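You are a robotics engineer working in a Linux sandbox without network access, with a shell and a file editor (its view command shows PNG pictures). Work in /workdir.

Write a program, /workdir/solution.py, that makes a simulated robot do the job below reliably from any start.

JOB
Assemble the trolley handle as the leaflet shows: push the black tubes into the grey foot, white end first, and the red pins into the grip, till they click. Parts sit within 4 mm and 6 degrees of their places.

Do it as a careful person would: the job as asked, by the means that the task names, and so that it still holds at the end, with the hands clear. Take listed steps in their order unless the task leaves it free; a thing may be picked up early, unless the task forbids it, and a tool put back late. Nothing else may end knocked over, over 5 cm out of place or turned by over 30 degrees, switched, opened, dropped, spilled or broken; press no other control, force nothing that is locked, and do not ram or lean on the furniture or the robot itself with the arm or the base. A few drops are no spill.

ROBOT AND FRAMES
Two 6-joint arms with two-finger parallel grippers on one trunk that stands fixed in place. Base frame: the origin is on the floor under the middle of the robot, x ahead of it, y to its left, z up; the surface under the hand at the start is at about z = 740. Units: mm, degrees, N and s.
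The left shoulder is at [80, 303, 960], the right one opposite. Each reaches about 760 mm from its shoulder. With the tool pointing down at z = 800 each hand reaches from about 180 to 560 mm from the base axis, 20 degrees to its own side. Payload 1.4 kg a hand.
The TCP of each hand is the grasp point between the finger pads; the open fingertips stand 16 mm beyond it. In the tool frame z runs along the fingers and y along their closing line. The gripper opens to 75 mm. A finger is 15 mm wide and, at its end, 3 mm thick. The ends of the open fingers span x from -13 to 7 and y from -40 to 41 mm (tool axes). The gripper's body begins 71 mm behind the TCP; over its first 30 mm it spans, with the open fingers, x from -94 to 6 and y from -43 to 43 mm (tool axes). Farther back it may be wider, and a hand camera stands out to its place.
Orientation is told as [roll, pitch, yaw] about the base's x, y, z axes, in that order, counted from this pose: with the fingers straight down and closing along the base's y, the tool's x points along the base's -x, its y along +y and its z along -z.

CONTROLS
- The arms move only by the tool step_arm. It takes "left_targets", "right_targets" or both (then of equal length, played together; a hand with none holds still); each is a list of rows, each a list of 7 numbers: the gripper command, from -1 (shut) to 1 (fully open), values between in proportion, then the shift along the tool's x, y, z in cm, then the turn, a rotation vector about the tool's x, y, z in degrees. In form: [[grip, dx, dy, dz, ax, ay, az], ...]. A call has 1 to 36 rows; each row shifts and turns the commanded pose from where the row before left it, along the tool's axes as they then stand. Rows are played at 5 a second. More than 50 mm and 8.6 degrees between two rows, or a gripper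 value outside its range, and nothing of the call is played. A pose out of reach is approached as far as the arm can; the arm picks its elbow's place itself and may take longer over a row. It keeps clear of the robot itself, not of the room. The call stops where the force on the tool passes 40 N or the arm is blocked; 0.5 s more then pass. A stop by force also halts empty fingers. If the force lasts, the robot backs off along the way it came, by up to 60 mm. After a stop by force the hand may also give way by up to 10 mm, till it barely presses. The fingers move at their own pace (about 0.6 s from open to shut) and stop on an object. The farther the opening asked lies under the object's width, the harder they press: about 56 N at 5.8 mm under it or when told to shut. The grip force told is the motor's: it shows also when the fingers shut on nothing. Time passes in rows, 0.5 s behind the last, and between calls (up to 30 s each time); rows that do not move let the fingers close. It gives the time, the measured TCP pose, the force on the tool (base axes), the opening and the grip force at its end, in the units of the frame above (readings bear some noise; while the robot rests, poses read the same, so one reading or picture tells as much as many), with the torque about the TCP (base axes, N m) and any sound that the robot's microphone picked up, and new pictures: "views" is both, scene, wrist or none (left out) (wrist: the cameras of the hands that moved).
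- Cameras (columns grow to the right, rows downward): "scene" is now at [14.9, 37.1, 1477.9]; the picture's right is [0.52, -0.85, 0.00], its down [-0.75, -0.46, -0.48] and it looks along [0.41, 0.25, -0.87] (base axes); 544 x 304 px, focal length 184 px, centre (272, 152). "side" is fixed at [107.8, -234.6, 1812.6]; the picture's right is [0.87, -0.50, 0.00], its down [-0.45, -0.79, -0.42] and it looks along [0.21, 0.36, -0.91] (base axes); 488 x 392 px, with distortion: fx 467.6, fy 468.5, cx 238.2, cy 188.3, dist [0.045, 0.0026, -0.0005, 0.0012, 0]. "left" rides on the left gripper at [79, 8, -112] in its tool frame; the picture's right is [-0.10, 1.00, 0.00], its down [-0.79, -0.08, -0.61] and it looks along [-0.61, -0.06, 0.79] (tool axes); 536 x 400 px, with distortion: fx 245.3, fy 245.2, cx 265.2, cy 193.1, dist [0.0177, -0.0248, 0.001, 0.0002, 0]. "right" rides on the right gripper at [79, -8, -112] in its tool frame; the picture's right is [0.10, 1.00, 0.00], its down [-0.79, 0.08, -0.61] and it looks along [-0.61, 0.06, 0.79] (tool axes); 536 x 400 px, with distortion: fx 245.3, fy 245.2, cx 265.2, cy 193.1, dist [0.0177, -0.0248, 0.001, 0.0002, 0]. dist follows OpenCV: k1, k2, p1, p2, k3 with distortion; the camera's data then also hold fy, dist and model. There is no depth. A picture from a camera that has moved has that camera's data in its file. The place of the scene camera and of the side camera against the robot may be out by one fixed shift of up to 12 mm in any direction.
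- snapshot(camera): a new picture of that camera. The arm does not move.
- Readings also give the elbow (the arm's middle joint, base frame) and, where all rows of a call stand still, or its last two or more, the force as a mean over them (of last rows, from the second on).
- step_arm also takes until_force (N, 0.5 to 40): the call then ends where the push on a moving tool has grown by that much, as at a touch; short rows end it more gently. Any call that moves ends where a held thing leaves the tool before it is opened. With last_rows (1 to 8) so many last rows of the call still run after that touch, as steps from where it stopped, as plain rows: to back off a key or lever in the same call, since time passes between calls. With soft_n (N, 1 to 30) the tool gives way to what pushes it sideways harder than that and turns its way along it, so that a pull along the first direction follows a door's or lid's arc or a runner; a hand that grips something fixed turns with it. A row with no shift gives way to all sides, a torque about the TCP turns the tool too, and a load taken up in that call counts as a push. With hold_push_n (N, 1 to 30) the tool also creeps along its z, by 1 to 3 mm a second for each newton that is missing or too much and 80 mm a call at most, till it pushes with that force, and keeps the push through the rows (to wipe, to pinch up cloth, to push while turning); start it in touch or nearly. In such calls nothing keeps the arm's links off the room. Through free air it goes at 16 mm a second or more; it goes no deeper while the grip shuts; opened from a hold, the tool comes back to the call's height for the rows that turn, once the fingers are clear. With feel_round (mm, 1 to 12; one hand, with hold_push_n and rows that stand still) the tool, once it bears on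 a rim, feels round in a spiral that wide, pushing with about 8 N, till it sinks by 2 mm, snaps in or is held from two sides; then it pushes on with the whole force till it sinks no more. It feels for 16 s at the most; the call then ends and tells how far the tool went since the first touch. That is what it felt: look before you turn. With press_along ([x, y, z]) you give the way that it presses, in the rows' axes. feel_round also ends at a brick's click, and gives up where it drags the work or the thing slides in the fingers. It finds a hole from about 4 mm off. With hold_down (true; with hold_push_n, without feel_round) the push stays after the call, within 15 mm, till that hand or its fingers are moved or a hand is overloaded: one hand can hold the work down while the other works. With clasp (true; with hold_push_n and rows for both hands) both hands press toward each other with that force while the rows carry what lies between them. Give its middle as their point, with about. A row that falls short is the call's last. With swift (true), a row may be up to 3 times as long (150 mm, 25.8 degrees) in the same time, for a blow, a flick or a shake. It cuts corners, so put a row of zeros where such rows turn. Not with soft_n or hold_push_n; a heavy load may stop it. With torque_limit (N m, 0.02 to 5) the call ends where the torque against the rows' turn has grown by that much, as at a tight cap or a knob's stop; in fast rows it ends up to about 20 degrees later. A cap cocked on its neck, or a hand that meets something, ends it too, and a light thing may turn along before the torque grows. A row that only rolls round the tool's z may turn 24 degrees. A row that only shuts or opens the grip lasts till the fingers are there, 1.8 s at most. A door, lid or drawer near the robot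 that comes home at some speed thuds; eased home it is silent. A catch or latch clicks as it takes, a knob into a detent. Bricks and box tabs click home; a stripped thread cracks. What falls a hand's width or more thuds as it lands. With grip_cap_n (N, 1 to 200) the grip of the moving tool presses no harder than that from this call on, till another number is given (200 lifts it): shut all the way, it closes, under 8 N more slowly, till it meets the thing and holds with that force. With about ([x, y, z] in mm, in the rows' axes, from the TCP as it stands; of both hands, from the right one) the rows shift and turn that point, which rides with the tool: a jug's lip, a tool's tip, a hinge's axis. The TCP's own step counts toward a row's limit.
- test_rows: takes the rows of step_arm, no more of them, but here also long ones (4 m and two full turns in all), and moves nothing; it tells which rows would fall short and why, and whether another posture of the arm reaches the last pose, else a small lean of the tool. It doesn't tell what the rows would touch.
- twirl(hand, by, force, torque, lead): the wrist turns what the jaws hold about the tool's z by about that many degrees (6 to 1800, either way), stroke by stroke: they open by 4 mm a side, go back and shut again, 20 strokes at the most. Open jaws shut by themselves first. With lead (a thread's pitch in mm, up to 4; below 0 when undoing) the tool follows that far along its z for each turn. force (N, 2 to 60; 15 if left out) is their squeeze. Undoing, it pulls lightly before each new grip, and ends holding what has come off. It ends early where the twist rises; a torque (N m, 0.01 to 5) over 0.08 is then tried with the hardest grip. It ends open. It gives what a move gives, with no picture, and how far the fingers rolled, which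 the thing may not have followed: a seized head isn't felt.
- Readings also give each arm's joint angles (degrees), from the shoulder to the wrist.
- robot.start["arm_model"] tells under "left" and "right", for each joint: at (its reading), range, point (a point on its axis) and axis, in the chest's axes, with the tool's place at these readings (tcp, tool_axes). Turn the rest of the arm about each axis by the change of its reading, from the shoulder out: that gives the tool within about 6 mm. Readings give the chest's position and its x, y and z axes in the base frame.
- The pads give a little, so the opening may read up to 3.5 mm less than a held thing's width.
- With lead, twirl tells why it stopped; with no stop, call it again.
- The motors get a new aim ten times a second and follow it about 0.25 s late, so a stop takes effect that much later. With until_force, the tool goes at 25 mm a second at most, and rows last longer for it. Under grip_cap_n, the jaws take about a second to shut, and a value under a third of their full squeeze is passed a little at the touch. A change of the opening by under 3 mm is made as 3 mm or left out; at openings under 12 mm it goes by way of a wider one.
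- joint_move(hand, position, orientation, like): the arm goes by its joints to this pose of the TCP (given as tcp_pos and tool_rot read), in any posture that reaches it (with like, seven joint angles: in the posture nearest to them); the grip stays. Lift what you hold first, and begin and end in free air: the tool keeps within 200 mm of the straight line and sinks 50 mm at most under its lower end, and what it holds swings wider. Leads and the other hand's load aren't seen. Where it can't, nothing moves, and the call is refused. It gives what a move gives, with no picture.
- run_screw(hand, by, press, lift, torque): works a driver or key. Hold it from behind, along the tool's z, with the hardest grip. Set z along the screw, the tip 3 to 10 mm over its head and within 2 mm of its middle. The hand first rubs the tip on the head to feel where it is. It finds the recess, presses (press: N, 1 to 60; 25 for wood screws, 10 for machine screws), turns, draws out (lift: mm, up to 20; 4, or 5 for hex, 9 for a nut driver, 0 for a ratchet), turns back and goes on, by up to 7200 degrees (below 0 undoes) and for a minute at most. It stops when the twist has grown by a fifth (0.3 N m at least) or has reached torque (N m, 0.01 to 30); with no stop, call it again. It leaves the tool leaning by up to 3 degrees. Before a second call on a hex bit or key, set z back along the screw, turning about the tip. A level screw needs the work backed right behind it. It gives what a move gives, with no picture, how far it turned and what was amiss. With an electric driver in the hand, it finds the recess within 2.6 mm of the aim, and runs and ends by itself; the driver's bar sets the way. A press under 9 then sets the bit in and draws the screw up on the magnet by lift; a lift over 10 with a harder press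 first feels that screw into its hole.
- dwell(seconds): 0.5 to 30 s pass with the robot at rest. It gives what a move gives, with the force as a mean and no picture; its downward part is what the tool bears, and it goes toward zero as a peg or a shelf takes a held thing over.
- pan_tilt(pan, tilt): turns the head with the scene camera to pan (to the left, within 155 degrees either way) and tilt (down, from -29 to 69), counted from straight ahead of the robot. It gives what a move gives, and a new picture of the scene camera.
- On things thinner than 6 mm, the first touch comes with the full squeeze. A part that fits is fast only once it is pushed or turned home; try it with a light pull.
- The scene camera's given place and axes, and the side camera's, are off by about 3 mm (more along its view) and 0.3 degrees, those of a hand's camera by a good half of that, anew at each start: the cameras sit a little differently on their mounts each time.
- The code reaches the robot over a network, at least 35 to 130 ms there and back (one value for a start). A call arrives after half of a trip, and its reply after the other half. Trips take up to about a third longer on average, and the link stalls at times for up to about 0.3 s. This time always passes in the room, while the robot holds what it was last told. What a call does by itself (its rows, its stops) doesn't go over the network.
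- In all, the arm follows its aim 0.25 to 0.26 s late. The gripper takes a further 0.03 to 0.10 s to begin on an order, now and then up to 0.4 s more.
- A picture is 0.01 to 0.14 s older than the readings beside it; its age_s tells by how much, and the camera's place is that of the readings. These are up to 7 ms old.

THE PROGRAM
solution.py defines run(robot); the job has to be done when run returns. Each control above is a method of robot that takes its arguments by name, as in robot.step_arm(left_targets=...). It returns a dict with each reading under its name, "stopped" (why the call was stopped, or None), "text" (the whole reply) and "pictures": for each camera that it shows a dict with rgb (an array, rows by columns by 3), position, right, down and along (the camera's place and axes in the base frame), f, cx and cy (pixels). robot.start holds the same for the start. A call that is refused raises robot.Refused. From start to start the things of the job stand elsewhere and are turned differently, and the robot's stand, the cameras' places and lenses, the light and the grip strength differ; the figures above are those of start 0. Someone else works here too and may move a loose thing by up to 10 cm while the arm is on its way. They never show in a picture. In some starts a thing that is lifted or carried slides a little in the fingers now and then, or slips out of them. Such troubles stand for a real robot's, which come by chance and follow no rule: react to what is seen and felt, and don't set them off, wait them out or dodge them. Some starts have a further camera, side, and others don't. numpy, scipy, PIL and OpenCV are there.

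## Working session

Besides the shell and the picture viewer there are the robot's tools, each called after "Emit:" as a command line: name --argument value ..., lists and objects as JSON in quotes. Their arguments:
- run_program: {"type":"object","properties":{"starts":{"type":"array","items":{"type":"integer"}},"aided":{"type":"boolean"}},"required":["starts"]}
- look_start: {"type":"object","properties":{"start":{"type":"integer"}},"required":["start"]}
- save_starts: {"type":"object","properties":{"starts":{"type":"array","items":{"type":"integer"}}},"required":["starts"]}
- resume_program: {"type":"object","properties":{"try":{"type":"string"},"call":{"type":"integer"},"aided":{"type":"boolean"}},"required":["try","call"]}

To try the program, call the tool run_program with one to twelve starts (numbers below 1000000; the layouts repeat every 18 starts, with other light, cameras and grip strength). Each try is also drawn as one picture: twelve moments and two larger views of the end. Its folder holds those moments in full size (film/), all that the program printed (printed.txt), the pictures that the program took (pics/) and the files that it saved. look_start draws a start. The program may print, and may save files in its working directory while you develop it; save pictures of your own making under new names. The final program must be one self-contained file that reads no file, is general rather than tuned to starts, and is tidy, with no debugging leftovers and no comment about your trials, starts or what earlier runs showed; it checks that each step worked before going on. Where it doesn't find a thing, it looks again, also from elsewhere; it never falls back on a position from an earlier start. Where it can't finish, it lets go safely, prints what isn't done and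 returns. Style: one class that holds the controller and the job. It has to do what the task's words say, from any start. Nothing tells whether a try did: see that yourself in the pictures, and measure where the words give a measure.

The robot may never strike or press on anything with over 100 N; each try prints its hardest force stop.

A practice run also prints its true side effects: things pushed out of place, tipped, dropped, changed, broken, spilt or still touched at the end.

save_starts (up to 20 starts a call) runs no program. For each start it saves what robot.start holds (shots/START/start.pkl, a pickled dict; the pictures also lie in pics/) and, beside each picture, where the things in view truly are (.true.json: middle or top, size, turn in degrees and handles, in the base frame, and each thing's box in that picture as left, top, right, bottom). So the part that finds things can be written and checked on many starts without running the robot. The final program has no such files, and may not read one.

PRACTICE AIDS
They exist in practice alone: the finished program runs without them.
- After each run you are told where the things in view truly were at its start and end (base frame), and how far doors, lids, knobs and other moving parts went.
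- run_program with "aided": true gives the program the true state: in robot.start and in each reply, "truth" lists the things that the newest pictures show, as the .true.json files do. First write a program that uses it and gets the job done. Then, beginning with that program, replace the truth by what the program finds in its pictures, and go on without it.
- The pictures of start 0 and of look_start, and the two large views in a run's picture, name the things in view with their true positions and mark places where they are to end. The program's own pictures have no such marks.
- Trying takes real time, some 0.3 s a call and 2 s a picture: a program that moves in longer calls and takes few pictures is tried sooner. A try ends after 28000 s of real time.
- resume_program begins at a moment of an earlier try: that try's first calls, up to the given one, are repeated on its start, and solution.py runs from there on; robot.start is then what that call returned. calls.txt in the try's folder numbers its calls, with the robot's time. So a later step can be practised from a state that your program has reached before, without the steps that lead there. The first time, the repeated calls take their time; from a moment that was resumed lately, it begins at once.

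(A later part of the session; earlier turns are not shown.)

```bash
cd /workdir && wc -l src/*.py && cat src/a_geo.py src/b_shapes.py
```

```text
   178 src/a_geo.py
   167 src/b_shapes.py
   302 src/c_vision.py
   208 src/d_state.py
   192 src/e_see.py
   180 src/f_move.py
   367 src/g_plan.py
   380 src/h_job.py
    53 src/i_run.py
  2027 total
"""Two-handed assembly of the trolley handle.

Lengths are in mm, angles in degrees, forces in N. Poses are 4 x 4 transforms; a twist is a shift and a rotation vector.
"""
from bisect import insort
from itertools import islice, product, takewhile
from types import SimpleNamespace as NS

import cv2
import numpy as np
from scipy.spatial import ConvexHull
from scipy.spatial.transform import Rotation

TABLE = 740.0
HANDS = ('left', 'right')
SIDE = {'left': 1.0, 'right': -1.0}
OTHER = {'left': 'right', 'right': 'left'}
DOWN = np.diag([-1.0, 1.0, -1.0, 1.0])


# ---------------------------------------------------------------- geometry

def shift(x=0.0, y=0.0, z=0.0):
    T = np.eye(4)
    T[:3, 3] = x, y, z
    return T


def turn(axis, degrees):
    c, s = np.cos(np.radians(degrees)), np.sin(np.radians(degrees))
    i, j = {'x': (1, 2), 'y': (2, 0), 'z': (0, 1)}[axis]
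    T = np.eye(4)
    T[i, i] = T[j, j] = c
    T[i, j], T[j, i] = -s, s
    return T


def inv(T):
    out = np.eye(4)
    out[:3, :3] = T[:3, :3].T
    out[:3, 3] = -T[:3, :3].T @ T[:3, 3]
    return out


def apply(T, points):
    return np.asarray(points, float) @ T[:3, :3].T + T[:3, 3]


def from_twist(v):
    T = shift(*v[:3])
    T[:3, :3] = cv2.Rodrigues(np.radians(np.asarray(v[3:], float)))[0]
    return T


def to_twist(T):
    return np.r_[T[:3, 3], np.degrees(Rotation.from_matrix(T[:3, :3]).as_rotvec())]


def adjoint(T):
    """Carries a twist of the frame at T over to the frame that T is given in."""
    A = np.zeros((6, 6))
    A[:3, :3] = A[3:, 3:] = T[:3, :3]
    A[:3, 3:] = np.radians(np.cross(T[:3, 3], T[:3, :3].T).T)
    return A


def flat(x, y, z, yaw):
    return shift(x, y, z) @ turn('z', yaw)


def yaw_of(T):
    return np.degrees(np.arctan2(-T[0, 1], T[1, 1]))


def wrap(angle, period=360.0):
    return (angle + period / 2) % period - period / 2


def pointing(x, y, z, yaw=0.0, tilt=0.0):
    """A tool pose with the fingers down, turned by yaw and then tipped forward by tilt."""
    return flat(x, y, z, yaw) @ turn('y', -tilt) @ DOWN


# ---------------------------------------------------------------- arms

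JOINT_LOW = np.array([-100.0, -60.0, 22.0, -83.0, 8.0, -112.0])
JOINT_HIGH = np.array([100.0, 112.0, 169.0, 83.0, 172.0, 112.0])
JOINT_SPRING = np.radians([80.0, 80.0, 80.0, 10.0, 10.0, 10.0])
LINK_MASSES = ((1, (0, 0, 130), 1.3), (2, (-55, 0, 120), 1.0), (3, (0, 0, 40), 0.45), (4, (0, 0, 0), 0.35), (5, (0, 0, 70), 0.7))


def arm_base(hand):
    return shift(60, 300 * SIDE[hand], 959.65)


def joint_frames(hand, q):
    """Frames behind each of the six joints, then that of the TCP."""
    s = SIDE[hand]
    steps = (arm_base(hand) @ turn('z', -s * q[0]), shift(20.1, 0, 0) @ turn('y', q[1]),
             shift(0, 0, 264) @ turn('y', q[2]), shift(-60, 0, 244.9) @ turn('y', q[3]),
             shift(0, 0, 73.6) @ turn('x', -s * (q[4] - 90)), turn('z', -s * q[5]), shift(44.05, 0, 166.5))
    frames = [steps[0]]
    for step in steps[1:]:
        frames.append(frames[-1] @ step)
    return frames


def forward(hand, q):
    return joint_frames(hand, q)[-1]


def jacobian(hand, frames):
    """Base-frame shift of the TCP and turn of the tool for one radian of each joint."""
    s = SIDE[hand]
    axes = np.array([f[:3, k] * g for f, k, g in zip(frames, (2, 1, 1, 1, 0, 2), (-s, 1, 1, 1, -s, -s))])
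    levers = frames[-1][:3, 3] - np.array([f[:3, 3] for f in frames[:6]])
    return np.vstack([np.cross(axes, levers).T, axes.T])


def wrench(T, point, force):
    """A force at a point, as force and torque about the origin of T."""
    return np.r_[force, np.cross(point - T[:3, 3], force)]


def own_weight(hand, frames):
    """What the arm's weight puts on each joint, in N m."""
    J = jacobian(hand, frames)
    return sum(wrench(frames[-1], apply(frames[k], middle), (0, 0, -9.81 * mass)) @ J * (np.arange(6) <= k)
               for k, middle, mass in LINK_MASSES) / 1000


def inverse(hand, T):
    """Joint angles for one or many TCP poses; where a pose is too far off, the elbow comes out straight."""
    s = SIDE[hand]
    x, y, z = np.moveaxis(T[..., :3, 3] - T[..., :3, :3] @ (44.05, 0, 166.5) - arm_base(hand)[:3, 3], -1, 0)
    swing = np.arctan2(y, x)
    outward = np.cos(swing) * T[..., 0, 2] + np.sin(swing) * T[..., 1, 2]
    side = [np.cos(swing) * T[..., 1, k] - np.sin(swing) * T[..., 0, k] for k in range(3)]
    pitch, lean, roll = np.arctan2(outward, T[..., 2, 2]) % (2 * np.pi), -np.arcsin(np.clip(side[2], -1, 1)), np.arctan2(side[0], side[1])
    r, z = np.hypot(x, y) - 20.1 - 73.6 * np.sin(pitch), z - 73.6 * np.cos(pitch)
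    fore, crook = np.hypot(60, 244.9), np.arctan2(60, 244.9)
    bend = np.arccos(np.clip((r * r + z * z - 264 ** 2 - fore ** 2) / (2 * 264 * fore), -1, 1))
    upper = np.arctan2(r, z) - np.arctan2(fore * np.sin(bend), 264 + fore * np.cos(bend))
    return np.degrees(np.stack([-s * swing, upper, bend + crook, pitch - upper - bend - crook, np.pi / 2 - s * lean, -s * roll], -1))


def spare_of(q):
    """The degrees left to the nearest joint limit (negative: out of reach)."""
    return np.minimum(q - JOINT_LOW, JOINT_HIGH - q).min(-1)


def ready_pose(hand, z):
    return pointing(360, 280 * SIDE[hand], z, 0, 10)


def drawn_in(hand, T):
    """A tool pose moved toward the shoulder as far as needed to leave the arm well bent."""
    way = (apply(T, (-44, 0, -240)) - arm_base(hand)[:3, 3])[:2]
    return shift(*way * min(420 / np.linalg.norm(way) - 1, 0)) @ T


def glide(hand, A, B, pace=28.0):
    """Tool poses from A to B that start and end gently, at about `pace` mm a row, with the wrist turning the way it can."""
    ends = []
    for T in (A, B):
        angles = Rotation.from_matrix((T @ DOWN)[:3, :3]).as_euler('ZYX', degrees=True)
        swing = -SIDE[hand] * inverse(hand, T)[0]
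        ends.append(np.r_[T[:3, 3], swing + wrap(angles[0] - swing), angles[1:]])
    change = ends[1] - ends[0]
    count = int(max(np.linalg.norm(change[:3]), 5.6 * np.linalg.norm(change[3:])) / pace) + 2
    shares = (1 - np.cos(np.pi * np.arange(1, count + 1) / count)) / 2
    return [flat(*v[:4]) @ turn('y', v[4]) @ turn('x', v[5]) @ DOWN for v in ends[0] + shares[:, None] * change]


def read_pose(reply, hand):
    T = shift(*reply[hand + '_tcp_pos'])
    T[:3, :3] = Rotation.from_euler('xyz', reply[hand + '_tool_rot'], degrees=True).as_matrix()
    return T @ DOWN


# ---------------------------------------------------------------- shapes
# A part's frame has its origin in the part's middle, x across the handle, y toward the foot's closed back and z up.
# A pin's y runs from its head to its tip.

SOCKET = 65.0


def block(xs, ys, zs):
    return np.array([(x, y, z) for x in xs for y in ys for z in zs], float)


def sleeve(x, outer, bore):
    """Four walls round a rectangular bore along y; outer and bore list (y, half width, half height)."""
    rings = list(outer) + list(bore)
    walls = [[(x + s * a, y, e * b) for y, a, b in rings for s in (-1, 1)] for e in (-1, 1)]
    walls += [[(x + e * a, y, s * b) for y, a, b in rings for s in (-1, 1)] for e in (-1, 1)]
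    return [np.array(w, float) for w in walls]


def turned(*rings):
    """A round solid along y; rings list (y, radius)."""
    a = np.arange(24) * np.pi / 12
    return np.vstack([np.c_[r * np.cos(a), np.full(24, y), r * np.sin(a)] for y, r in rings])


def rounded(half, y0, y1, height, r):
    ways = [(np.cos(a) * np.cos(e), np.sin(a) * np.cos(e), np.sin(e)) for a in np.radians([0, 30, 60, 90]) for e in np.radians([0, 30, 60])]
    corner = np.array(ways + [(0, 0, 1)]) * r + (half - r, (y1 - y0) / 2 - r, height - r)
    return np.vstack([corner * signs for signs in block((-1, 1), (-1, 1), (-1, 1))]) + (0, (y0 + y1) / 2, 0)


def web(y0, y1, height):
    half, wall = SOCKET - 16.8, 2.0
    solids = [block((-half, half), ys, zs) for ys, zs in
              (((y0, y0 + wall), (-height, height)), ((y1 - wall, y1), (-height, height)), ((y0 + wall, y1 - wall), (-1, 1)))]
    return solids + [block((x - wall / 2, x + wall / 2), (y0 + wall, y1 - wall), (-height, height)) for x in (-24, 0, 24)]


def hole_rim(x, y, z, radius):
    a = np.arange(17) * np.pi / 8
    points = np.c_[x + radius * np.cos(a), y + radius * np.sin(a), np.full(17, z)]
    return [(p, q, (0, 0, 1)) for p, q in zip(points, points[1:])]


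def prism(outline, height):
    return np.vstack([np.c_[outline, np.full(len(outline), z)] for z in (TABLE, TABLE + height)])


def skin(solids, pitch):
    """Points spread over the faces of convex solids."""
    points = []
    for solid in solids:
        for a, b, c in solid[ConvexHull(solid).simplices]:
            n = int(np.linalg.norm([b - a, c - a, c - b], axis=1).max() / pitch) + 1
            points += [a + (b - a) * i / n + (c - a) * j / n for i in range(n + 1) for j in range(n + 1 - i)]
    points = np.array(points)
    return np.vstack([points[np.unique(np.round(points / pitch), axis=0, return_index=True)[1]], *solids])


def faces_of(solids, margins=0.0):
    """The planes that bound some convex solids, and where each solid's planes begin in that list."""
    planes = [np.unique(np.round(ConvexHull(s).equations, 6), axis=0) - (0, 0, 0, margin)
              for s, margin in zip(solids, np.broadcast_to(margins, len(solids)))]
    return NS(planes=np.vstack(planes).astype(np.float32), starts=np.cumsum([0] + [len(p) for p in planes[:-1]]), solids=solids)


def distance_to(body, points):
    """Roughly how far each point lies outside the nearest solid (negative: inside)."""
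    d = np.asarray(points, np.float32) @ body.planes[:, :3].T + body.planes[:, 3]
    return np.maximum.reduceat(d, body.starts, 1).min(1)


def ray_hits(body, eye, points, reach, grow=0.0):
    """Whether the line from the eye toward each point meets a solid within `reach` times the way to the point."""
    normals = body.planes[:, :3]
    gap = (grow - normals @ eye - body.planes[:, 3]).astype(np.float32)
    rate = (points - eye).astype(np.float32) @ normals.T
    t = gap / np.where(np.abs(rate) < 1e-6, 1e-6, rate)
    enter = np.maximum.reduceat(np.where(rate <= -1e-6, t, 0), body.starts, 1)
    leave = np.minimum.reduceat(np.where(rate <= -1e-6, np.inf, t), body.starts, 1)
    return ((enter < leave) & (enter < np.reshape(reach, (-1, 1)))).any(1)


def make_shape(solids, marks=(), boxes=(), rest=0.0, colour='dark', pitch=2.5):
    """Points along every true edge of a union of convex solids, with the faces that meet there.

    marks are lines drawn on faces, boxes the footprint as (x0, x1, y0, y1), rest the height of the middle over the table.
    The flanks of a silver part mirror the mat, so only its top and its ends make its outline.
    """
    edges = [(np.array(a, float), np.array(b, float), n, n, 1) for a, b, n in marks]
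    for points in solids:
        hull = ConvexHull(points)
        for i, near in enumerate(hull.neighbors):
            for j in near[near > i]:
                n, m = hull.equations[i, :3], hull.equations[j, :3]
                if n @ m < 0.9995:
                    a, b = np.intersect1d(hull.simplices[i], hull.simplices[j])
                    edges.append((points[a], points[b], n, m, 0))
    rows = []
    for a, b, n, m, drawn in edges:
        length = np.linalg.norm(b - a)
        count = int(np.ceil(length / pitch))
        rows += [np.r_[a + (b - a) * (i + 0.5) / count, (b - a) / length, n, m, length / count, drawn] for i in range(count)]
    rows = np.array(rows)
    body = faces_of(solids)
    point, along, n, drawn = rows[:, :3], rows[:, 3:6], rows[:, 6:9], rows[:, 13] > 0
    around = (np.arange(24) + 0.5) * np.pi / 12
    filled = sum(distance_to(body, point + 0.2 * (np.cos(a) * n + np.sin(a) * np.cross(along, n))) < 0 for a in around)
    smooth = ((n * rows[:, 9:12]).sum(1) > 0.8) & ~drawn
    keep = drawn | (filled < 21) & ((filled != 12) | smooth)
    bulk = [block(b[:2], b[2:], (-rest, rest)) for b in boxes] if boxes and colour != 'red' else solids
    xs, ys = boxes[0][:2], boxes[0][2:]
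    top_and_ends = [block(xs, ys, (rest - 0.1, rest))] + [block(xs, (y, y - 0.1 * np.sign(y)), (-rest, rest)) for y in ys]
    return NS(point=point[keep], along=along[keep], faces=rows[keep, 6:12].reshape(-1, 2, 3), length=rows[keep, 12], drawn=drawn[keep],
              smooth=smooth[keep], hollow=(filled > 12)[keep] & ~drawn[keep], body=body, bulk=faces_of(bulk),
              outline=faces_of(top_and_ends) if colour == 'silver' else body, skin=skin(bulk, 10), boxes=boxes, rest=rest, colour=colour)


def part_shapes():
    foot = [rounded(88, 9.5, 20, 13, 2.3)] + web(-14.3, 9.5, 12)
    bezel = web(-15, 10.5, 11)
    arc = np.radians(np.arange(0, 91, 15))
    corners = [(s * (65.4 + 15 * np.cos(a)), -24 - 15 * np.sin(a), z) for s in (-1, 1) for a in arc for z in (-13, 13)]
    grip = [np.vstack([corners, block((-80.4, 80.4), [-9.2], (-13, 13))]), block((-17, 17), (-42, -39), (-7, 7))]
    for x in (-SOCKET, SOCKET):
        foot += sleeve(x, [(-20, 16.8, 13), (9.5, 16.8, 13)], [(-20, 15.3, 11.4), (-17, 13.3, 9.3), (9.5, 13.3, 9.3)])
        bezel += sleeve(x, [(-5.6, 16.8, 13), (15, 16.8, 13)], [(15, 15.3, 11.4), (12, 13.3, 9.3), (-5.6, 13.3, 9.3)])
        bezel += sleeve(x, [(-5.6, 18.8, 13), (-15, 18.8, 13)], [(-15, 12.8, 8.8), (-12, 10.8, 6.85), (-5.6, 10.8, 6.85)])
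        grip += sleeve(x, [(-9.2, 15.4, 13), (39, 15.4, 13)], [(39, 12.8, 8.8), (36, 10.8, 6.85), (-9.2, 10.8, 6.85)])
    outer = sleeve(0, [(-115, 13, 9), (105, 13, 9)], [(-115, 11.5, 7.5), (105, 11.5, 7.5)])
    outer.append(np.vstack([block((-13, 13), (105, 111), (-9, 9)), block((-11.5, 11.5), [115], (-7.5, 7.5))]))
    seam = [((-13, 105, 9), (13, 105, 9), (0, 0, 1))] + [((13 * s, 105, -9), (13 * s, 105, 9), (s, 0, 0)) for s in (-1, 1)]
    inner = sleeve(0, [(-135, 10.5, 6.5), (135, 10.5, 6.5)], [(-135, 9.3, 5.3), (135, 9.3, 5.3)])
    pin = [turned((-15.5, 7.5), (-6, 7.5)), turned((-6, 3), (12.5, 3), (15.5, 1.7))]
    return dict(
        foot=make_shape(foot, (), [(-88, 88, 9.5, 20), (-81.8, 81.8, -14.3, 9.5), (-81.8, -48.2, -20, -14.3), (48.2, 81.8, -20, -14.3)], 13),
        bezel=make_shape(bezel, (), [(-83, 83, -15, 10.5), (-81.8, -48.2, 10.5, 15), (48.2, 81.8, 10.5, 15)], 13),
        grip=make_shape(grip, hole_rim(-SOCKET, 24.5, 13, 3.6) + hole_rim(SOCKET, 24.5, 13, 3.6),
                        [(-79, 79, -39, -9.2), (-80.4, -49.6, -25, 39), (49.6, 80.4, -25, 39)], 13),
        outer=make_shape(outer, seam, [(-13, 13, -115, 115)], 9),
        inner=make_shape(inner, hole_rim(0, -120.5, 6.5, 3.6) + hole_rim(0, 120.5, 6.5, 3.6), [(-10.5, 10.5, -135, 135)], 6.5, 'silver'),
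        pin=make_shape(pin, (), [(-7.5, 7.5, -15.5, -6), (-3, 3, -6, 15)], 7.5, 'red', 1.2),
        block=make_shape([block((-48, 48), (-22, 22), (-10, 10))], (), [(-48, 48, -22, 22)], 10, 'wood'))


def finger_solids(width):
    solids = []
    for s in (-1, 1):
        cuts = [block((6, far), (s * width / 2, s * (width / 2 + thick)), [z])
                for z, far, thick in ((16, -6, 3), (-9, -24, 9), (-48, -60, 25), (-56, -92, 26), (-69, -92, 26))]
        solids += [np.vstack(cuts[0:2]), np.vstack(cuts[1:3]), np.vstack(cuts[2:5])]
    return solids


PALM = [block((-94, 5), (-46, 46), (-101, -62)), block((-75, -13), (-31, 31), (-205, -101))]
UPPER_ARM = [(1, block((-32, 32), (-42, 42), (-35, 295))), (2, block((-98, 40), (-48, 48), (-40, 70)))]
LOWER_ARM = [(2, block((-95, -25), (-38, 38), (0, 280))), (3, block((-36, 36), (-42, 42), (-36, 108))),
             (6, block((62, 96), (-22, 22), (-140, -100))), (6, block((-15, 80), (-16, 16), (-150, -122)))]
BASE_PLATE = block((-300, 157), (-428, 428), (801, 845))


def arm_solids(hand, q):
    """Upper arm, forearm, wrist and hand camera in the base frame."""
    frames = joint_frames(hand, q)
    return [apply(frames[k], solid) for k, solid in UPPER_ARM + LOWER_ARM]
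```

```bash
cd /workdir && cat src/c_vision.py src/d_state.py
```

```text
# ---------------------------------------------------------------- pictures

GAMMA = 2.2
CELL = 2.5
GRID = np.stack(np.meshgrid(np.arange(40, 900, CELL), np.arange(-760, 760, CELL), indexing='ij'), -1)


def cell_of(points):
    cells = np.round((np.asarray(points)[..., :2] - GRID[0, 0]) / CELL).astype(int)
    return np.clip(cells[..., 0], 0, GRID.shape[0] - 1), np.clip(cells[..., 1], 0, GRID.shape[1] - 1)


def outline_of(cells):
    """The convex outline, in mm, of grid cells as OpenCV lists them."""
    return GRID[tuple(cv2.approxPolyDP(cv2.convexHull(cells), 0.8, True)[:, 0, ::-1].T)]


def ramp(value, start, end):
    return np.clip((value - start) / (end - start), 0, 1).astype(np.float32)


def make_view(picture):
    pose = shift(*picture['position'])
    u, _, v = np.linalg.svd(np.c_[picture['right'], picture['down'], picture['along']])
    pose[:3, :3] = u @ v
    rgb = picture['rgb'].astype(np.float32)
    return NS(rgb=rgb, pose=pose, size=np.array(rgb.shape[1::-1]), maps={}, dist=np.asarray(picture.get('dist', np.zeros(5)), float),
              focal=np.array([picture['f'], picture.get('fy', picture['f'])]), centre=np.array([picture['cx'], picture['cy']]) - 0.5)


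def read_colours(view, bare):
    """Sort the pixels by colour, against the mat's as it shows where the table is expected to be bare."""
    soft = cv2.GaussianBlur(view.rgb, (0, 0), 0.6)
    logs = np.log(soft + 8)
    blue, red, light = logs[..., 2] - logs[..., 0], logs[..., 0] - logs[..., 1], logs.mean(2)
    lit = light > np.log(45)
    sample = bare & lit if (bare & lit).sum() > 500 else lit
    sample = sample & (blue >= np.percentile(blue[sample], 40))
    blue, light = blue - np.median(blue[sample]), light - np.median(light[sample])
    grey = (blue < -0.15) & (light > -1.2)
    depth = np.clip(-np.median(blue[grey]), 0.25, 0.6) if grey.sum() > 500 else 0.35
    red = red - (np.median(red[grey]) if grey.sum() > 500 else 0)
    plain = ((np.abs(blue) < 0.2 * depth) & (np.abs(light) < 0.45)).astype(np.float32)
    near = cv2.blur(np.dstack([light * plain, plain]), (41, 41))
    view.light = light - near[..., 0] / (near[..., 1] + 0.05)
    view.warmth = -blue / depth
    view.mat = ramp(np.maximum(1.6 * view.warmth, 0) + 1.25 * np.abs(view.light), 0.9, 0.45)
    view.red = ramp(red, 0.08, 0.4) * ramp(view.warmth * depth - red, depth + 0.15, depth)
    view.shades = np.dstack([view.rgb.mean(2), 0.7 * (soft[..., 2] - soft[..., 0]), view.rgb[..., 0] - view.rgb[..., 1]]).astype(np.float32)


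def project(view, points):
    """Pixels of points given in the camera's frame."""
    z = np.maximum(points[..., 2], 1.0)
    x, y = points[..., 0] / z, points[..., 1] / z
    r2 = np.minimum(x * x + y * y, 2.6)
    k1, k2, p1, p2, k3 = view.dist
    radial = 1 + r2 * (k1 + r2 * (k2 + r2 * k3))
    bent = np.stack([x * radial + 2 * p1 * x * y + p2 * (r2 + 2 * x * x), y * radial + p1 * (r2 + 2 * y * y) + 2 * p2 * x * y], -1)
    return bent * view.focal + view.centre


def paint(view, solids, T, canvas=None):
    """Fill the outlines of convex solids whose frame stands at T in the camera's."""
    if canvas is None:
        canvas = np.zeros(view.rgb.shape[:2], np.uint8)
    for solid in solids:
        p = apply(T, solid)
        ahead, behind = p[p[:, 2] > 8], p[p[:, 2] <= 8]
        if len(ahead) and len(behind):
            a, b = np.repeat(ahead, len(behind), 0), np.tile(behind, (len(ahead), 1))
            ahead = np.vstack([ahead, a + (b - a) * ((a[:, 2] - 8) / (a[:, 2] - b[:, 2]))[:, None]])
        if len(ahead):
            cv2.fillConvexPoly(canvas, cv2.convexHull(np.clip(project(view, ahead) * 8, -1e5, 1e5).astype(np.int32)), 1, shift=3)
    return canvas


def grown(mask, radius):
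    return cv2.dilate(mask.astype(np.uint8), cv2.getStructuringElement(cv2.MORPH_ELLIPSE, (2 * radius + 1, 2 * radius + 1)))


def lookup(image, pixels):
    out = cv2.remap(image, pixels.reshape(len(pixels), -1, 2).astype(np.float32), None, cv2.INTER_LINEAR, borderValue=0)
    return out.reshape(pixels.shape[:-1] + image.shape[2:])


def pixel_rates(view, T, points):
    """How the points' pixels move with a twist of their frame."""
    p = apply(T, points)
    by_shift = np.stack([(project(view, p + 0.2 * way) - project(view, p)) / 0.2 for way in T[:3, :3].T], 2)
    return np.concatenate([by_shift, np.radians(np.cross(points[:, None], by_shift))], 2)


def visible_edges(view, shape, T, others=()):
    """The edge points that the camera sees of a shape at T; others lists (solids, pose, margin) of what may hide them."""
    eye = inv(T)[:3, 3]
    sight = eye - shape.point
    distance = np.linalg.norm(sight, axis=1)
    facing = np.einsum('nk,njk->nj', sight / distance[:, None], shape.faces)
    rim = (facing[:, 0] * facing[:, 1] < 0) & ~shape.hollow
    p = apply(T, shape.point)
    pixel = project(view, p)
    ok = np.where(shape.smooth, rim, facing.max(1) > np.where(shape.drawn, 0.25, 0.02))
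    ok &= (p[:, 2] > 25) & (pixel > 5).all(1) & (pixel < view.size - 6).all(1)
    if shape.colour == 'silver':
        ok &= (shape.point[:, 2] > shape.rest - 0.1) | (np.abs(shape.point[:, 1]) > shape.boxes[0][3] - 0.1)
    i = np.flatnonzero(ok)
    for body, pose, margin in others:
        if len(i):
            back = inv(pose)
            i = i[~ray_hits(body, back[:3, 3], apply(back, p[i]), 1 - 1 / distance[i], margin)]
    if len(i):
        i = i[~ray_hits(shape.body, eye, shape.point[i], 1 - 0.6 / distance[i], -0.1)]
    tangent = (project(view, apply(T, shape.point[i] + 0.2 * shape.along[i])) - pixel[i]) / 0.2
    span = np.linalg.norm(tangent, axis=1)
    i, tangent, span = i[span > 0.05], tangent[span > 0.05], span[span > 0.05]
    if len(i) < 6:
        return None
    tangent /= span[:, None]
    normal = np.c_[-tangent[:, 1], tangent[:, 0]]
    across = (np.c_[normal / view.focal, np.zeros(len(i))] * p[i, 2:]) @ T[:3, :3]
    solid = [ray_hits(shape.outline, eye, shape.point[i] + s * 1.2 * across, 9.0) for s in (1, -1)]
    normal[solid[0] & ~solid[1]] *= -1
    return NS(index=i, point=shape.point[i], pixel=pixel[i], normal=normal, tangent=tangent, border=solid[0] != solid[1], length=span * shape.length[i],
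              grazing=(facing[i].max(1) < 0.25) & ~shape.smooth[i])


def ground_of(view, shape):
    """How much each pixel looks like the ground that this shape stands out from."""
    return 1 - view.red if shape.colour == 'red' else view.mat


def edge_map(view, shape, blur):
    """Per pixel the slope of the ground and the doubled direction of any edge, both about 1 on a clean edge."""
    key = (shape.colour == 'red', blur)
    if key not in view.maps:
        ground = ground_of(view, shape)
        dx, dy = (cv2.Sobel(view.shades[..., :2], cv2.CV_32F, a, b) / 8 for a, b in ((1, 0), (0, 1)))
        power = (dx * dx + dy * dy).sum(2) + 20
        layers = [cv2.Sobel(ground, cv2.CV_32F, a, b) / 8 for a, b in ((1, 0), (0, 1))]
        layers += [(dx * dx - dy * dy).sum(2) / power / 3, (2 * dx * dy).sum(2) / power / 3]
        view.maps[key] = cv2.GaussianBlur(np.dstack(layers), (0, 0), blur) * np.float32(2.5 * np.hypot(blur, 1))
    return view.maps[key]


def search_pose(view, shape, T, edges, spread):
    """The twist, within a covariance, that lays these edges best on the picture's: sampling from coarse to fine."""
    rng = np.random.default_rng(0)
    weight = edges.length * np.where(edges.border, 1, 0.4)
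    k = rng.choice(len(weight), 240, p=weight / weight.sum())
    point, normal = edges.point[k], edges.normal[k]
    wanted = np.c_[normal * edges.border[k, None], 0.5 * (normal[:, 0] ** 2 - normal[:, 1] ** 2), normal.prod(1)].astype(np.float32)
    rates = pixel_rates(view, T, point)
    across = np.einsum('nk,nkj->nj', normal, rates)
    width = np.sqrt(np.einsum('ni,ij,nj->n', across, spread, across).mean())
    whiten = np.linalg.inv(np.linalg.cholesky(spread))
    best, cloud, count = np.zeros((1, 6)), spread, 2500 if width > 4 else 500
    for blur in [b for b in (6.0, 4.0, 2.5) if b < width / 1.5][:3] + [1.5, 1.0, 1.0]:
        twists = np.vstack([best, best[rng.integers(len(best), size=count)] + rng.multivariate_normal(np.zeros(6), cloud, count)])
        moved = point + twists[:, None, :3] + np.cross(np.radians(twists[:, None, 3:]), point)
        pixels = project(view, apply(T, moved).astype(np.float32))
        score = np.einsum('mnk,nk->m', lookup(edge_map(view, shape, blur), pixels), wanted) / len(k) - 0.004 * ((twists @ whiten.T) ** 2).sum(1)
        order = np.argsort(-score)
        best, count = twists[order[:6]], 500
        cloud = 0.5 * np.cov(twists[order[:25]].T) + 0.001 * spread
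    return best[0]


def match_edges(view, shape, edges, reach, crowded):
    """For each edge point the offset to the picture's nearest edge along its normal, and a weight."""
    steps = np.arange(-reach - 2.5, reach + 2.6, 0.5)
    line = edges.pixel[:, None] + steps[None, :, None] * edges.normal[:, None]
    shades = sum(lookup(view.shades, line + t * edges.tangent[:, None]) for t in (-1.2, 0, 1.2)) / 3
    slope = (shades[:, 7:-3] - shades[:, 3:-7]) / 2
    linear = (np.maximum(shades[..., 0], 1) / 128) ** GAMMA * 64 / GAMMA
    strength, sharp = np.hypot(slope[..., 0], slope[..., 1]), np.hypot(linear[:, 7:-3] - linear[:, 3:-7], 0.5 * slope[..., 1])
    if shape.colour == 'red':
        strength = sharp = np.maximum(-slope[..., 2], 0) * edges.border[:, None]
    steps = steps[5:-5]
    peak = np.zeros(sharp.shape, bool)
    peak[:, 1:-1] = (sharp[:, 1:-1] >= sharp[:, :-2]) & (sharp[:, 1:-1] > sharp[:, 2:])
    trust = peak * (strength > 2) * strength ** 2 / (strength ** 2 + 25)
    rows, k = np.arange(len(trust)), np.clip((trust * np.exp(-(steps / reach) ** 2)).argmax(1), 1, len(steps) - 2)
    a, b, c = (sharp[rows, k + j] for j in (-1, 0, 1))
    offset = np.clip(steps[k] + 0.25 * (a - c) / np.minimum(a - 2 * b + c, -1e-6), -reach, reach)
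    gaps = edges.pixel[:, None] - edges.pixel[None]
    aside, ahead = (np.abs(np.einsum('ijk,ik->ij', gaps, way)) for way in (edges.normal, edges.tangent))
    twin = ((aside > 0.3) & (aside < 2.2) & (ahead < edges.length / 2 + 0.5) & (np.abs(edges.normal @ edges.normal.T) > 0.9)).any(1)
    weight = trust[rows, k] * edges.length * np.where(twin, 0.3 * edges.border, 1) * np.where(crowded, 0.5, 1)
    return offset, weight


def fit_pose(view, shape, T, spread, others, clutter):
    """Fit a shape to the picture, from the best pose that a search finds and from where it is thought to be."""
    edges = visible_edges(view, shape, T, others)
    if edges is None:
        return None
    starts = [(np.zeros(6), 0.05)]
    across = np.einsum('nk,nkj->nj', edges.normal, pixel_rates(view, T, edges.point))
    if np.einsum('ni,ij,nj->n', across, spread, across).max() > 1:
        starts.append((search_pose(view, shape, T, edges, spread), 0))
    fits = [(refine_pose(view, shape, T, twist, np.linalg.inv(spread), others, clutter), handicap) for twist, handicap in starts]
    return max(fits, key=lambda pair: pair[0].support + pair[0].agreement - pair[1] if pair[0] else -1)[0]


def refine_pose(view, shape, T, twist, prior, others, clutter):
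    """Refine a twist on the picture's edges. Gives it with its information, and how well the outline and a tube's ends agree."""
    for reach in (3.0, 2.0, 1.5):
        now = T @ from_twist(twist)
        edges = visible_edges(view, shape, now, others)
        if edges is None:
            return None
        outside = edges.pixel + 3 * edges.normal
        crowded = lookup(clutter, outside) > 0
        offset, weight = match_edges(view, shape, edges, reach, crowded)
        across = np.einsum('nk,nkj->nj', edges.normal, pixel_rates(view, now, edges.point))
        step = np.zeros(6)
        for _ in range(3):
            w = weight / (1 + ((offset - across @ step) / (0.3 * reach)) ** 2) ** 2
            information = across.T @ (across * w[:, None])
            pull = across.T @ (w * offset) + information @ twist
            step = np.linalg.solve(information + prior, pull) - twist
        twist = twist + step
    clear = edges.border & (~crowded | (shape.colour == 'red'))
    ground = ground_of(view, shape)
    contrast = lookup(ground, outside) - lookup(ground, edges.pixel - 2 * edges.normal)
    met = (weight > 0) & (np.abs(offset - across @ step) < 1)
    shown = met | (contrast > 0.5)
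    seen = (edges.length * np.where(edges.grazing & ~shown, 0.3, 1))[clear].sum()
    lengthwise = np.abs(shape.along[edges.index, 1]) > 0.5
    ends = [edges.length * (kind & (s * edges.point[:, 1] > max(shape.boxes[0][3] - 19, 90))) for s in (1, -1)
            for kind in (lengthwise & clear, ~lengthwise & (clear | ~edges.border & (weight > 0)))]
    sharp = met & (weight > 0.25 * edges.length) | edges.border & (contrast > 0.5)
    return NS(twist=twist, information=information, pull=pull, seen=seen, length=edges.length.sum(),
              ends=min([end @ sharp / end.sum() for end in ends if end.sum() > 12], default=1),
              agreement=edges.length[clear & shown].sum() / max(seen, 1e-6),
              support=(edges.length * met).sum() / edges.length.sum())


def top_view(view, camera, image, height):
    """A picture as it falls on the level plane at some height over the table."""
    points = apply(inv(camera), np.dstack([GRID, np.full(GRID.shape[:2], TABLE + height)]))
    return lookup(image.astype(np.float32), np.where(points[..., 2:] > 20, project(view, points), -9))


def footprint(shape, T, canvas, origin=GRID[0, 0], value=1):
    for box in shape.boxes:
        corners = (apply(T, block(box[:2], box[2:], [0]))[:, :2] - origin) / CELL
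        cv2.fillConvexPoly(canvas, cv2.convexHull(np.round(corners[:, ::-1] * 16).astype(np.int32)), value, shift=4)
    return canvas


def stencil(shape, yaw, ring):
    """Weights of the cells inside a footprint and of those in a band round it."""
    half = int((np.abs(shape.boxes).max() * 1.15 + ring) / CELL) + 2
    cells = np.stack(np.meshgrid(*[np.arange(-half, half + 1) * CELL] * 2, indexing='ij'), -1) @ turn('z', yaw)[:2, :2]
    gap = np.min([np.maximum(np.maximum(b[0] - cells[..., 0], cells[..., 0] - b[1]), np.maximum(b[2] - cells[..., 1], cells[..., 1] - b[3]))
                  for b in shape.boxes], 0)
    inside, band = ramp(gap, 0.5, -2.0), ramp(gap, 0, 2.5) * ramp(gap, ring + 1, ring - 1)
    return inside / inside.sum(), band / band.sum()


def find_shape(view, camera, shape, usable):
    """Where on the table a shape's outline fits the picture best: a list of (score, pose)."""
    wood = ramp(view.warmth, 1.4, 1.9) * (1 - view.red)
    neutral = (1 - view.mat) * (1 - view.red) * (1 - wood)
    solid = {'dark': neutral * np.maximum(ramp(view.light, 0.1, -0.15), 0.3), 'silver': neutral * ramp(view.light, -0.3, 0),
             'red': view.red, 'wood': wood}[shape.colour]
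    heights = {'silver': [2 * shape.rest], 'red': [shape.rest]}.get(shape.colour, [0, 2 * shape.rest])
    known = np.min([top_view(view, camera, usable, h) for h in heights], 0)
    filled = np.min([top_view(view, camera, solid, h) for h in heights], 0) * known
    if shape.colour == 'silver':
        covered = (top_view(view, camera, 1 - view.mat, heights[0]) * known > 0.5).astype(np.uint8)
        filled *= 1 - cv2.morphologyEx(covered, cv2.MORPH_OPEN, cv2.getStructuringElement(cv2.MORPH_ELLIPSE, (33, 33)))
    rows, columns = np.nonzero(cv2.blur(filled, (3, 3)) > 0.3)
    if not len(rows):
        return []
    window = np.s_[max(rows.min() - 20, 0):rows.max() + 20, max(columns.min() - 20, 0):columns.max() + 20]
    around = filled if shape.colour != 'red' else np.maximum(filled, cv2.blur(top_view(view, camera, 1 - view.mat, 0), (25, 25)) * known - 0.25)
    evidence, bare = (filled + 0.3 * (1 - known))[window], (around + 0.15 * (1 - known))[window]
    ring = 4 if shape.colour == 'red' else 8

    def scores(yaw):
        inside, band = stencil(shape, yaw, ring)
        return cv2.filter2D(evidence, -1, inside, borderType=cv2.BORDER_CONSTANT) - cv2.filter2D(bare, -1, band, borderType=cv2.BORDER_CONSTANT)

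    mirrored = len(shape.boxes) == 1
    yaws = np.arange(-90, 90, 2.5) if mirrored else np.arange(-180, 180, 15.0 if shape.colour == 'red' else 4.0)
    best, best_yaw = np.full(evidence.shape, -9, np.float32), np.zeros(evidence.shape)
    for yaw in yaws:
        score = scores(yaw)
        best_yaw[score > best] = yaw
        best = np.maximum(best, score)
    found = []
    for _ in range(5):
        cell = np.unravel_index(best.argmax(), best.shape)
        T = flat(*GRID[window][cell], TABLE + shape.rest, best_yaw[cell])
        found.append((float(best[cell]), T))
        best[grown(footprint(shape, T, np.zeros(best.shape, np.uint8), GRID[window][0, 0]), 6) > 0] = -9
    return found


# ---------------------------------------------------------------- the controller and the job

PARTS = ('foot', 'outer 1', 'outer 2', 'bezel', 'inner 1', 'inner 2', 'grip', 'pin 1', 'pin 2')
THINGS = PARTS + ('block',)
ROW_UNITS = np.array([10, 10, 10, 1, 1, 1])
JOINT_FRICTION = np.array([0.17, 0.2, 0.33, 0.23, 0.32, 0.24])
FRICTION_BY_LOAD = np.array([0, 0.057, 0, 0, 0, 0])
DROOP_BY_LOAD = np.array([0, 0.014, 0, 0, 0, 0])
MOST_BIAS = np.array([0.3, 0.6, 0.8, 0.6, 0.4, 0.4])
JOINT_SAG = np.array([0.0, -0.35, 0.6, 0.0, 0.0, 0.0])
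JOINT_GIVE = np.array([0.05, 0.06, 0.06, 0.6, 0.5, 0.5])
JOINT_PLAY = np.array([0.06, 0.06, 0.06, 0.12, 0.12, 0.12])
FREE = 1e3
HOVER = 60.0
NEAR_BODY = 335.0
NARROW = 50.0
PARKED = dict(left=(260, 470, 950, 25, 10), right=(225, -545, 960, -42, 20))
WEIGHT = 0.7
HOLD_DOWN = 16.0
TRIES = 10

# Where a part can be gripped: x, y, the jaws' turn in the part's frame, and the width between the pads.
PLACES = dict(foot=[(x, 2.85, 0, 34.3) for x in (0, -15, 15, -30, 30)] + [(x, 0, 0, 40) for x in (-SOCKET, SOCKET)],
              bezel=[(x, -2.25, 0, 25.5) for x in (0, -15, 15, -30, 30)] + [(x, 0, 0, 30) for x in (-SOCKET, SOCKET)],
              grip=[(0, -25.6, 0, 32.8)] + [(x, 10, 90, 30.8) for x in (-SOCKET, SOCKET)],
              outer=[(0, y, 90, 26) for y in range(-90, 91, 30)],
              inner=[(0, y, 90, 21) for y in range(-120, 121, 30)],
              pin=[(0, -10.75, 90, 15), (0, 0, 0, 31)])

# How far the hand may lean over a tube's flank to keep clear of the trunk, and how a pin lies once it has tipped onto its nose.
LEANS = dict(outer=(0, 8, -8, 16, -16, 22, -22), inner=(0, 8, -8, 15, -15))
TIPPED = shift(0, -6, -7.5) @ turn('x', -13.7) @ shift(0, 6, 7.5)

# Where a part has a flat top to put the fingertips on.
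TOPS = dict.fromkeys(('foot', 'bezel', 'grip'), [(-SOCKET, 0), (SOCKET, 0)])
TOPS.update(outer=[(0, y) for y in (-95, 0, 95)], inner=[(0, y) for y in (-105, 0, 105)], pin=[])

# For each kind of part: the y of its seat in the foot's frame, and how far it slides from the first touch to there.
SEATS = dict(outer=(-107.2, 27.8), bezel=(-218.1, 19.1), inner=(-137.2, 230.9), grip=(-282.2, 29.0), pin=(-257.7, 22.5))
STEPS = (('outer', -SOCKET), ('outer', SOCKET), ('bezel', 0), ('inner', -SOCKET), ('inner', SOCKET), ('grip', 0), ('pin', SOCKET), ('pin', -SOCKET))


class Trouble(Exception):
    """A step did not come out as planned."""


def friction(load):
    """How far each joint trails its command under a load, in degrees."""
    return JOINT_FRICTION + FRICTION_BY_LOAD * np.abs(load)


def pin_seat(x, gap, spin):
    """A pin that stands in the grip's frame, a gap over its place."""
    return flat(x, 24.5, 6 + gap, spin) @ turn('x', -90)


def kind_of(name):
    return name.split()[0]


class Assembler:
    """Keeps one estimate of both arms' errors and of every part's pose, and builds the handle with it."""

    def __init__(self, robot):
        self.robot = robot
        self.reply = robot.start
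        self.shapes = part_shapes()
        self.frames, self.P = {}, np.zeros((0, 0))
        self.command = {hand: read_pose(robot.start, hand) for hand in HANDS}
        self.grip = dict.fromkeys(HANDS, 1.0)
        self.views = {}
        self.mat = self.table = self.surveyed = np.zeros(GRID.shape[:2], np.uint8)
        self.walls, self.failed_grasps = [], []
        self.fixtures, self.site, self.snapped, self.troubled = None, None, False, False
        self.finger_skin = skin(finger_solids(0.1), 6)
        self.arm_skin = [(k, skin([solid], 22)) for k, solid in LOWER_ARM + [(6, solid) for solid in PALM]]
        for hand in HANDS:
            self.add_frame(hand + ' base', None, arm_base(hand) @ from_twist([7, 0, -1, 0, -0.9, 0]), [11, 7, 4, 0.3, 0.4, 0.3])
            arm = self.add_frame(hand, hand + ' base', np.eye(4), np.r_[0.5, 0.5, 0.5, 3, 2, 3, 0.5 * JOINT_GIVE, JOINT_PLAY])
            arm.errors, arm.q = np.r_[JOINT_SAG, JOINT_GIVE, np.zeros(6)], inverse(hand, self.command[hand])
            arm.aim, arm.heading, arm.bias, arm.burden, arm.adrift = arm.q, np.zeros(6), np.zeros(6), None, False
            self.add_frame(hand + ' eye', hand, None, [1.5, 1.5, 1.5, 0.25, 0.25, 0.25])
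        for name in THINGS:
            thing = self.add_frame(name, None, None, np.zeros(6))
            thing.shape, thing.seen, thing.missed, thing.facing = self.shapes[kind_of(name)], -1.0, -1.0, 0.0
            thing.line, thing.spin, thing.stiff, thing.home = None, 0.0, 0.0, False
        self.take(robot.start)

    # ---- the estimate: a tree of frames with one covariance over all their errors

    def add_frame(self, name, parent, T, sigma):
        size, count = len(self.P), len(sigma)
        self.P = np.pad(self.P, (0, count))
        self.P[size:, size:] = np.diag(np.square(sigma))
        self.frames[name] = NS(parent=parent, T=T, slot=np.arange(size, size + count), rates=np.eye(6))
        return self.frames[name]

    def pose(self, name, within=None):
        T = np.eye(4)
        while name:
            T, name = self.frames[name].T @ T, self.frames[name].parent
        return inv(self.pose(within)) @ T if within else T

    def rates(self, name, within=None):
        """How the frame's own twist, as seen from another frame, depends on all errors."""
        J, T, link = np.zeros((6, len(self.P))), np.eye(4), name
        while link:
            frame = self.frames[link]
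            J[:, frame.slot] = adjoint(inv(T)) @ frame.rates
            T, link = frame.T @ T, frame.parent
        return J - adjoint(self.pose(within, name)) @ self.rates(within) if within else J

    def spread(self, name, within=None):
        J = self.rates(name, within)
        return J @ self.P @ J.T

    def fuse(self, J, information, pull):
        gain = self.P @ J.T @ np.linalg.inv(np.eye(len(J)) + information @ J @ self.P @ J.T)
        step = gain @ pull
        self.P = self.P - gain @ information @ J @ self.P
        self.P = (self.P + self.P.T) / 2
        for name, frame in self.frames.items():
            if name in HANDS:
                frame.errors = frame.errors + step[frame.slot]
                self.pose_arm(name)
            elif frame.T is not None:
                frame.T = frame.T @ from_twist(step[frame.slot])

    def constrain(self, name, within, T, sigma):
        information = np.diag(1 / np.square(sigma, dtype=float))
        self.fuse(self.rates(name, within), information, information @ to_twist(inv(self.pose(name, within)) @ T))

    def loosen(self, name, sigma, about=np.eye(4)):
        slot, J = self.frames[name].slot, adjoint(about)
        self.P[np.ix_(slot, slot)] += J @ np.diag(np.square(sigma)) @ J.T

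    def slacken(self, name, slide, pivot):
        """Allow for a held part's sliding and pivoting between the pads."""
        self.loosen(name, [slide, 0.1, slide, 0.1, pivot, 0.1], inv(self.frames[name].T) @ shift(0, 0, 10))

    def attach(self, name, parent):
        """Let a thing ride with another frame from now on."""
        frame, change = self.frames[name], np.eye(len(self.P))
        change[frame.slot] = self.rates(name, parent)
        frame.T, frame.parent = self.pose(name, parent), parent
        self.P = change @ self.P @ change.T

    def put(self, name, parent, T, sigma):
        """Forget where a thing was and set it anew."""
        frame = self.frames[name]
        frame.T, frame.parent = T, parent
        self.P[frame.slot] = self.P[:, frame.slot] = 0
        self.loosen(name, sigma)

    def lay(self, name, T, shift_sigma, turn_sigma):
        """Set a thing on the table. A pin may lie on its head alone or tipped onto its nose."""
        T = flat(T[0, 3], T[1, 3], TABLE + self.frames[name].shape.rest, yaw_of(T))
        self.put(name, None, T, [shift_sigma, shift_sigma, 0.15, 0.1, 0.2, turn_sigma])
        if kind_of(name) == 'pin':
            self.loosen(name, [0, 0, 0.2, 7, 0, 0], shift(0, -9, 0))

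    def pose_arm(self, hand):
        arm = self.frames[hand]
        offset, give, play = arm.errors.reshape(3, 6)
        arm.true_q = arm.q + offset + give * arm.load + play
        frames = joint_frames(hand, arm.true_q)
        J, back = jacobian(hand, frames), frames[-1][:3, :3].T
        J = np.vstack([np.radians(back @ J[:3]), back @ J[3:]])
        arm.T, arm.rates = inv(arm_base(hand)) @ frames[-1], np.hstack([J, J * arm.load, J])

    def take(self, reply):
        """Bring the estimate up to a reply of the robot."""
        self.reply = reply
        for hand in HANDS:
            arm, read = self.frames[hand], read_pose(reply, hand)
            q = inverse(hand, read)
            kept = np.exp(-np.linalg.norm(q - arm.q) / 20)
            play = arm.slot[12:]
            arm.errors[12:] *= kept
            self.P[play] *= kept
            self.P[:, play] *= kept
            self.P[play, play] += (1 - kept ** 2) * JOINT_PLAY ** 2
            arm.q, arm.lead, arm.width = q, inverse(hand, self.command[hand]) - q, reply[hand + '_gripper_width']
            weight = own_weight(hand, joint_frames(hand, q))
            band = friction(weight) + 0.15
            arm.load = weight - JOINT_SPRING * (arm.lead - np.clip(arm.lead, -band, band))
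            self.pose_arm(hand)
            if self.frames[hand + ' eye'].T is None and hand in reply['pictures']:
                self.frames[hand + ' eye'].T = inv(read) @ make_view(reply['pictures'][hand]).pose

    def known(self):
        return [name for name in THINGS if self.frames[self.root(name)].T is not None]

    def root(self, name):
        while self.frames[name].parent in THINGS:
            name = self.frames[name].parent
        return name

    def members(self, name):
        return [other for other in self.known() if self.root(other) == self.root(name)]

    def holder(self, name):
        return self.frames[self.root(name)].parent

    def loose(self, name):
        return self.frames[name].parent is None and all(self.frames[other].parent != name for other in THINGS)
```

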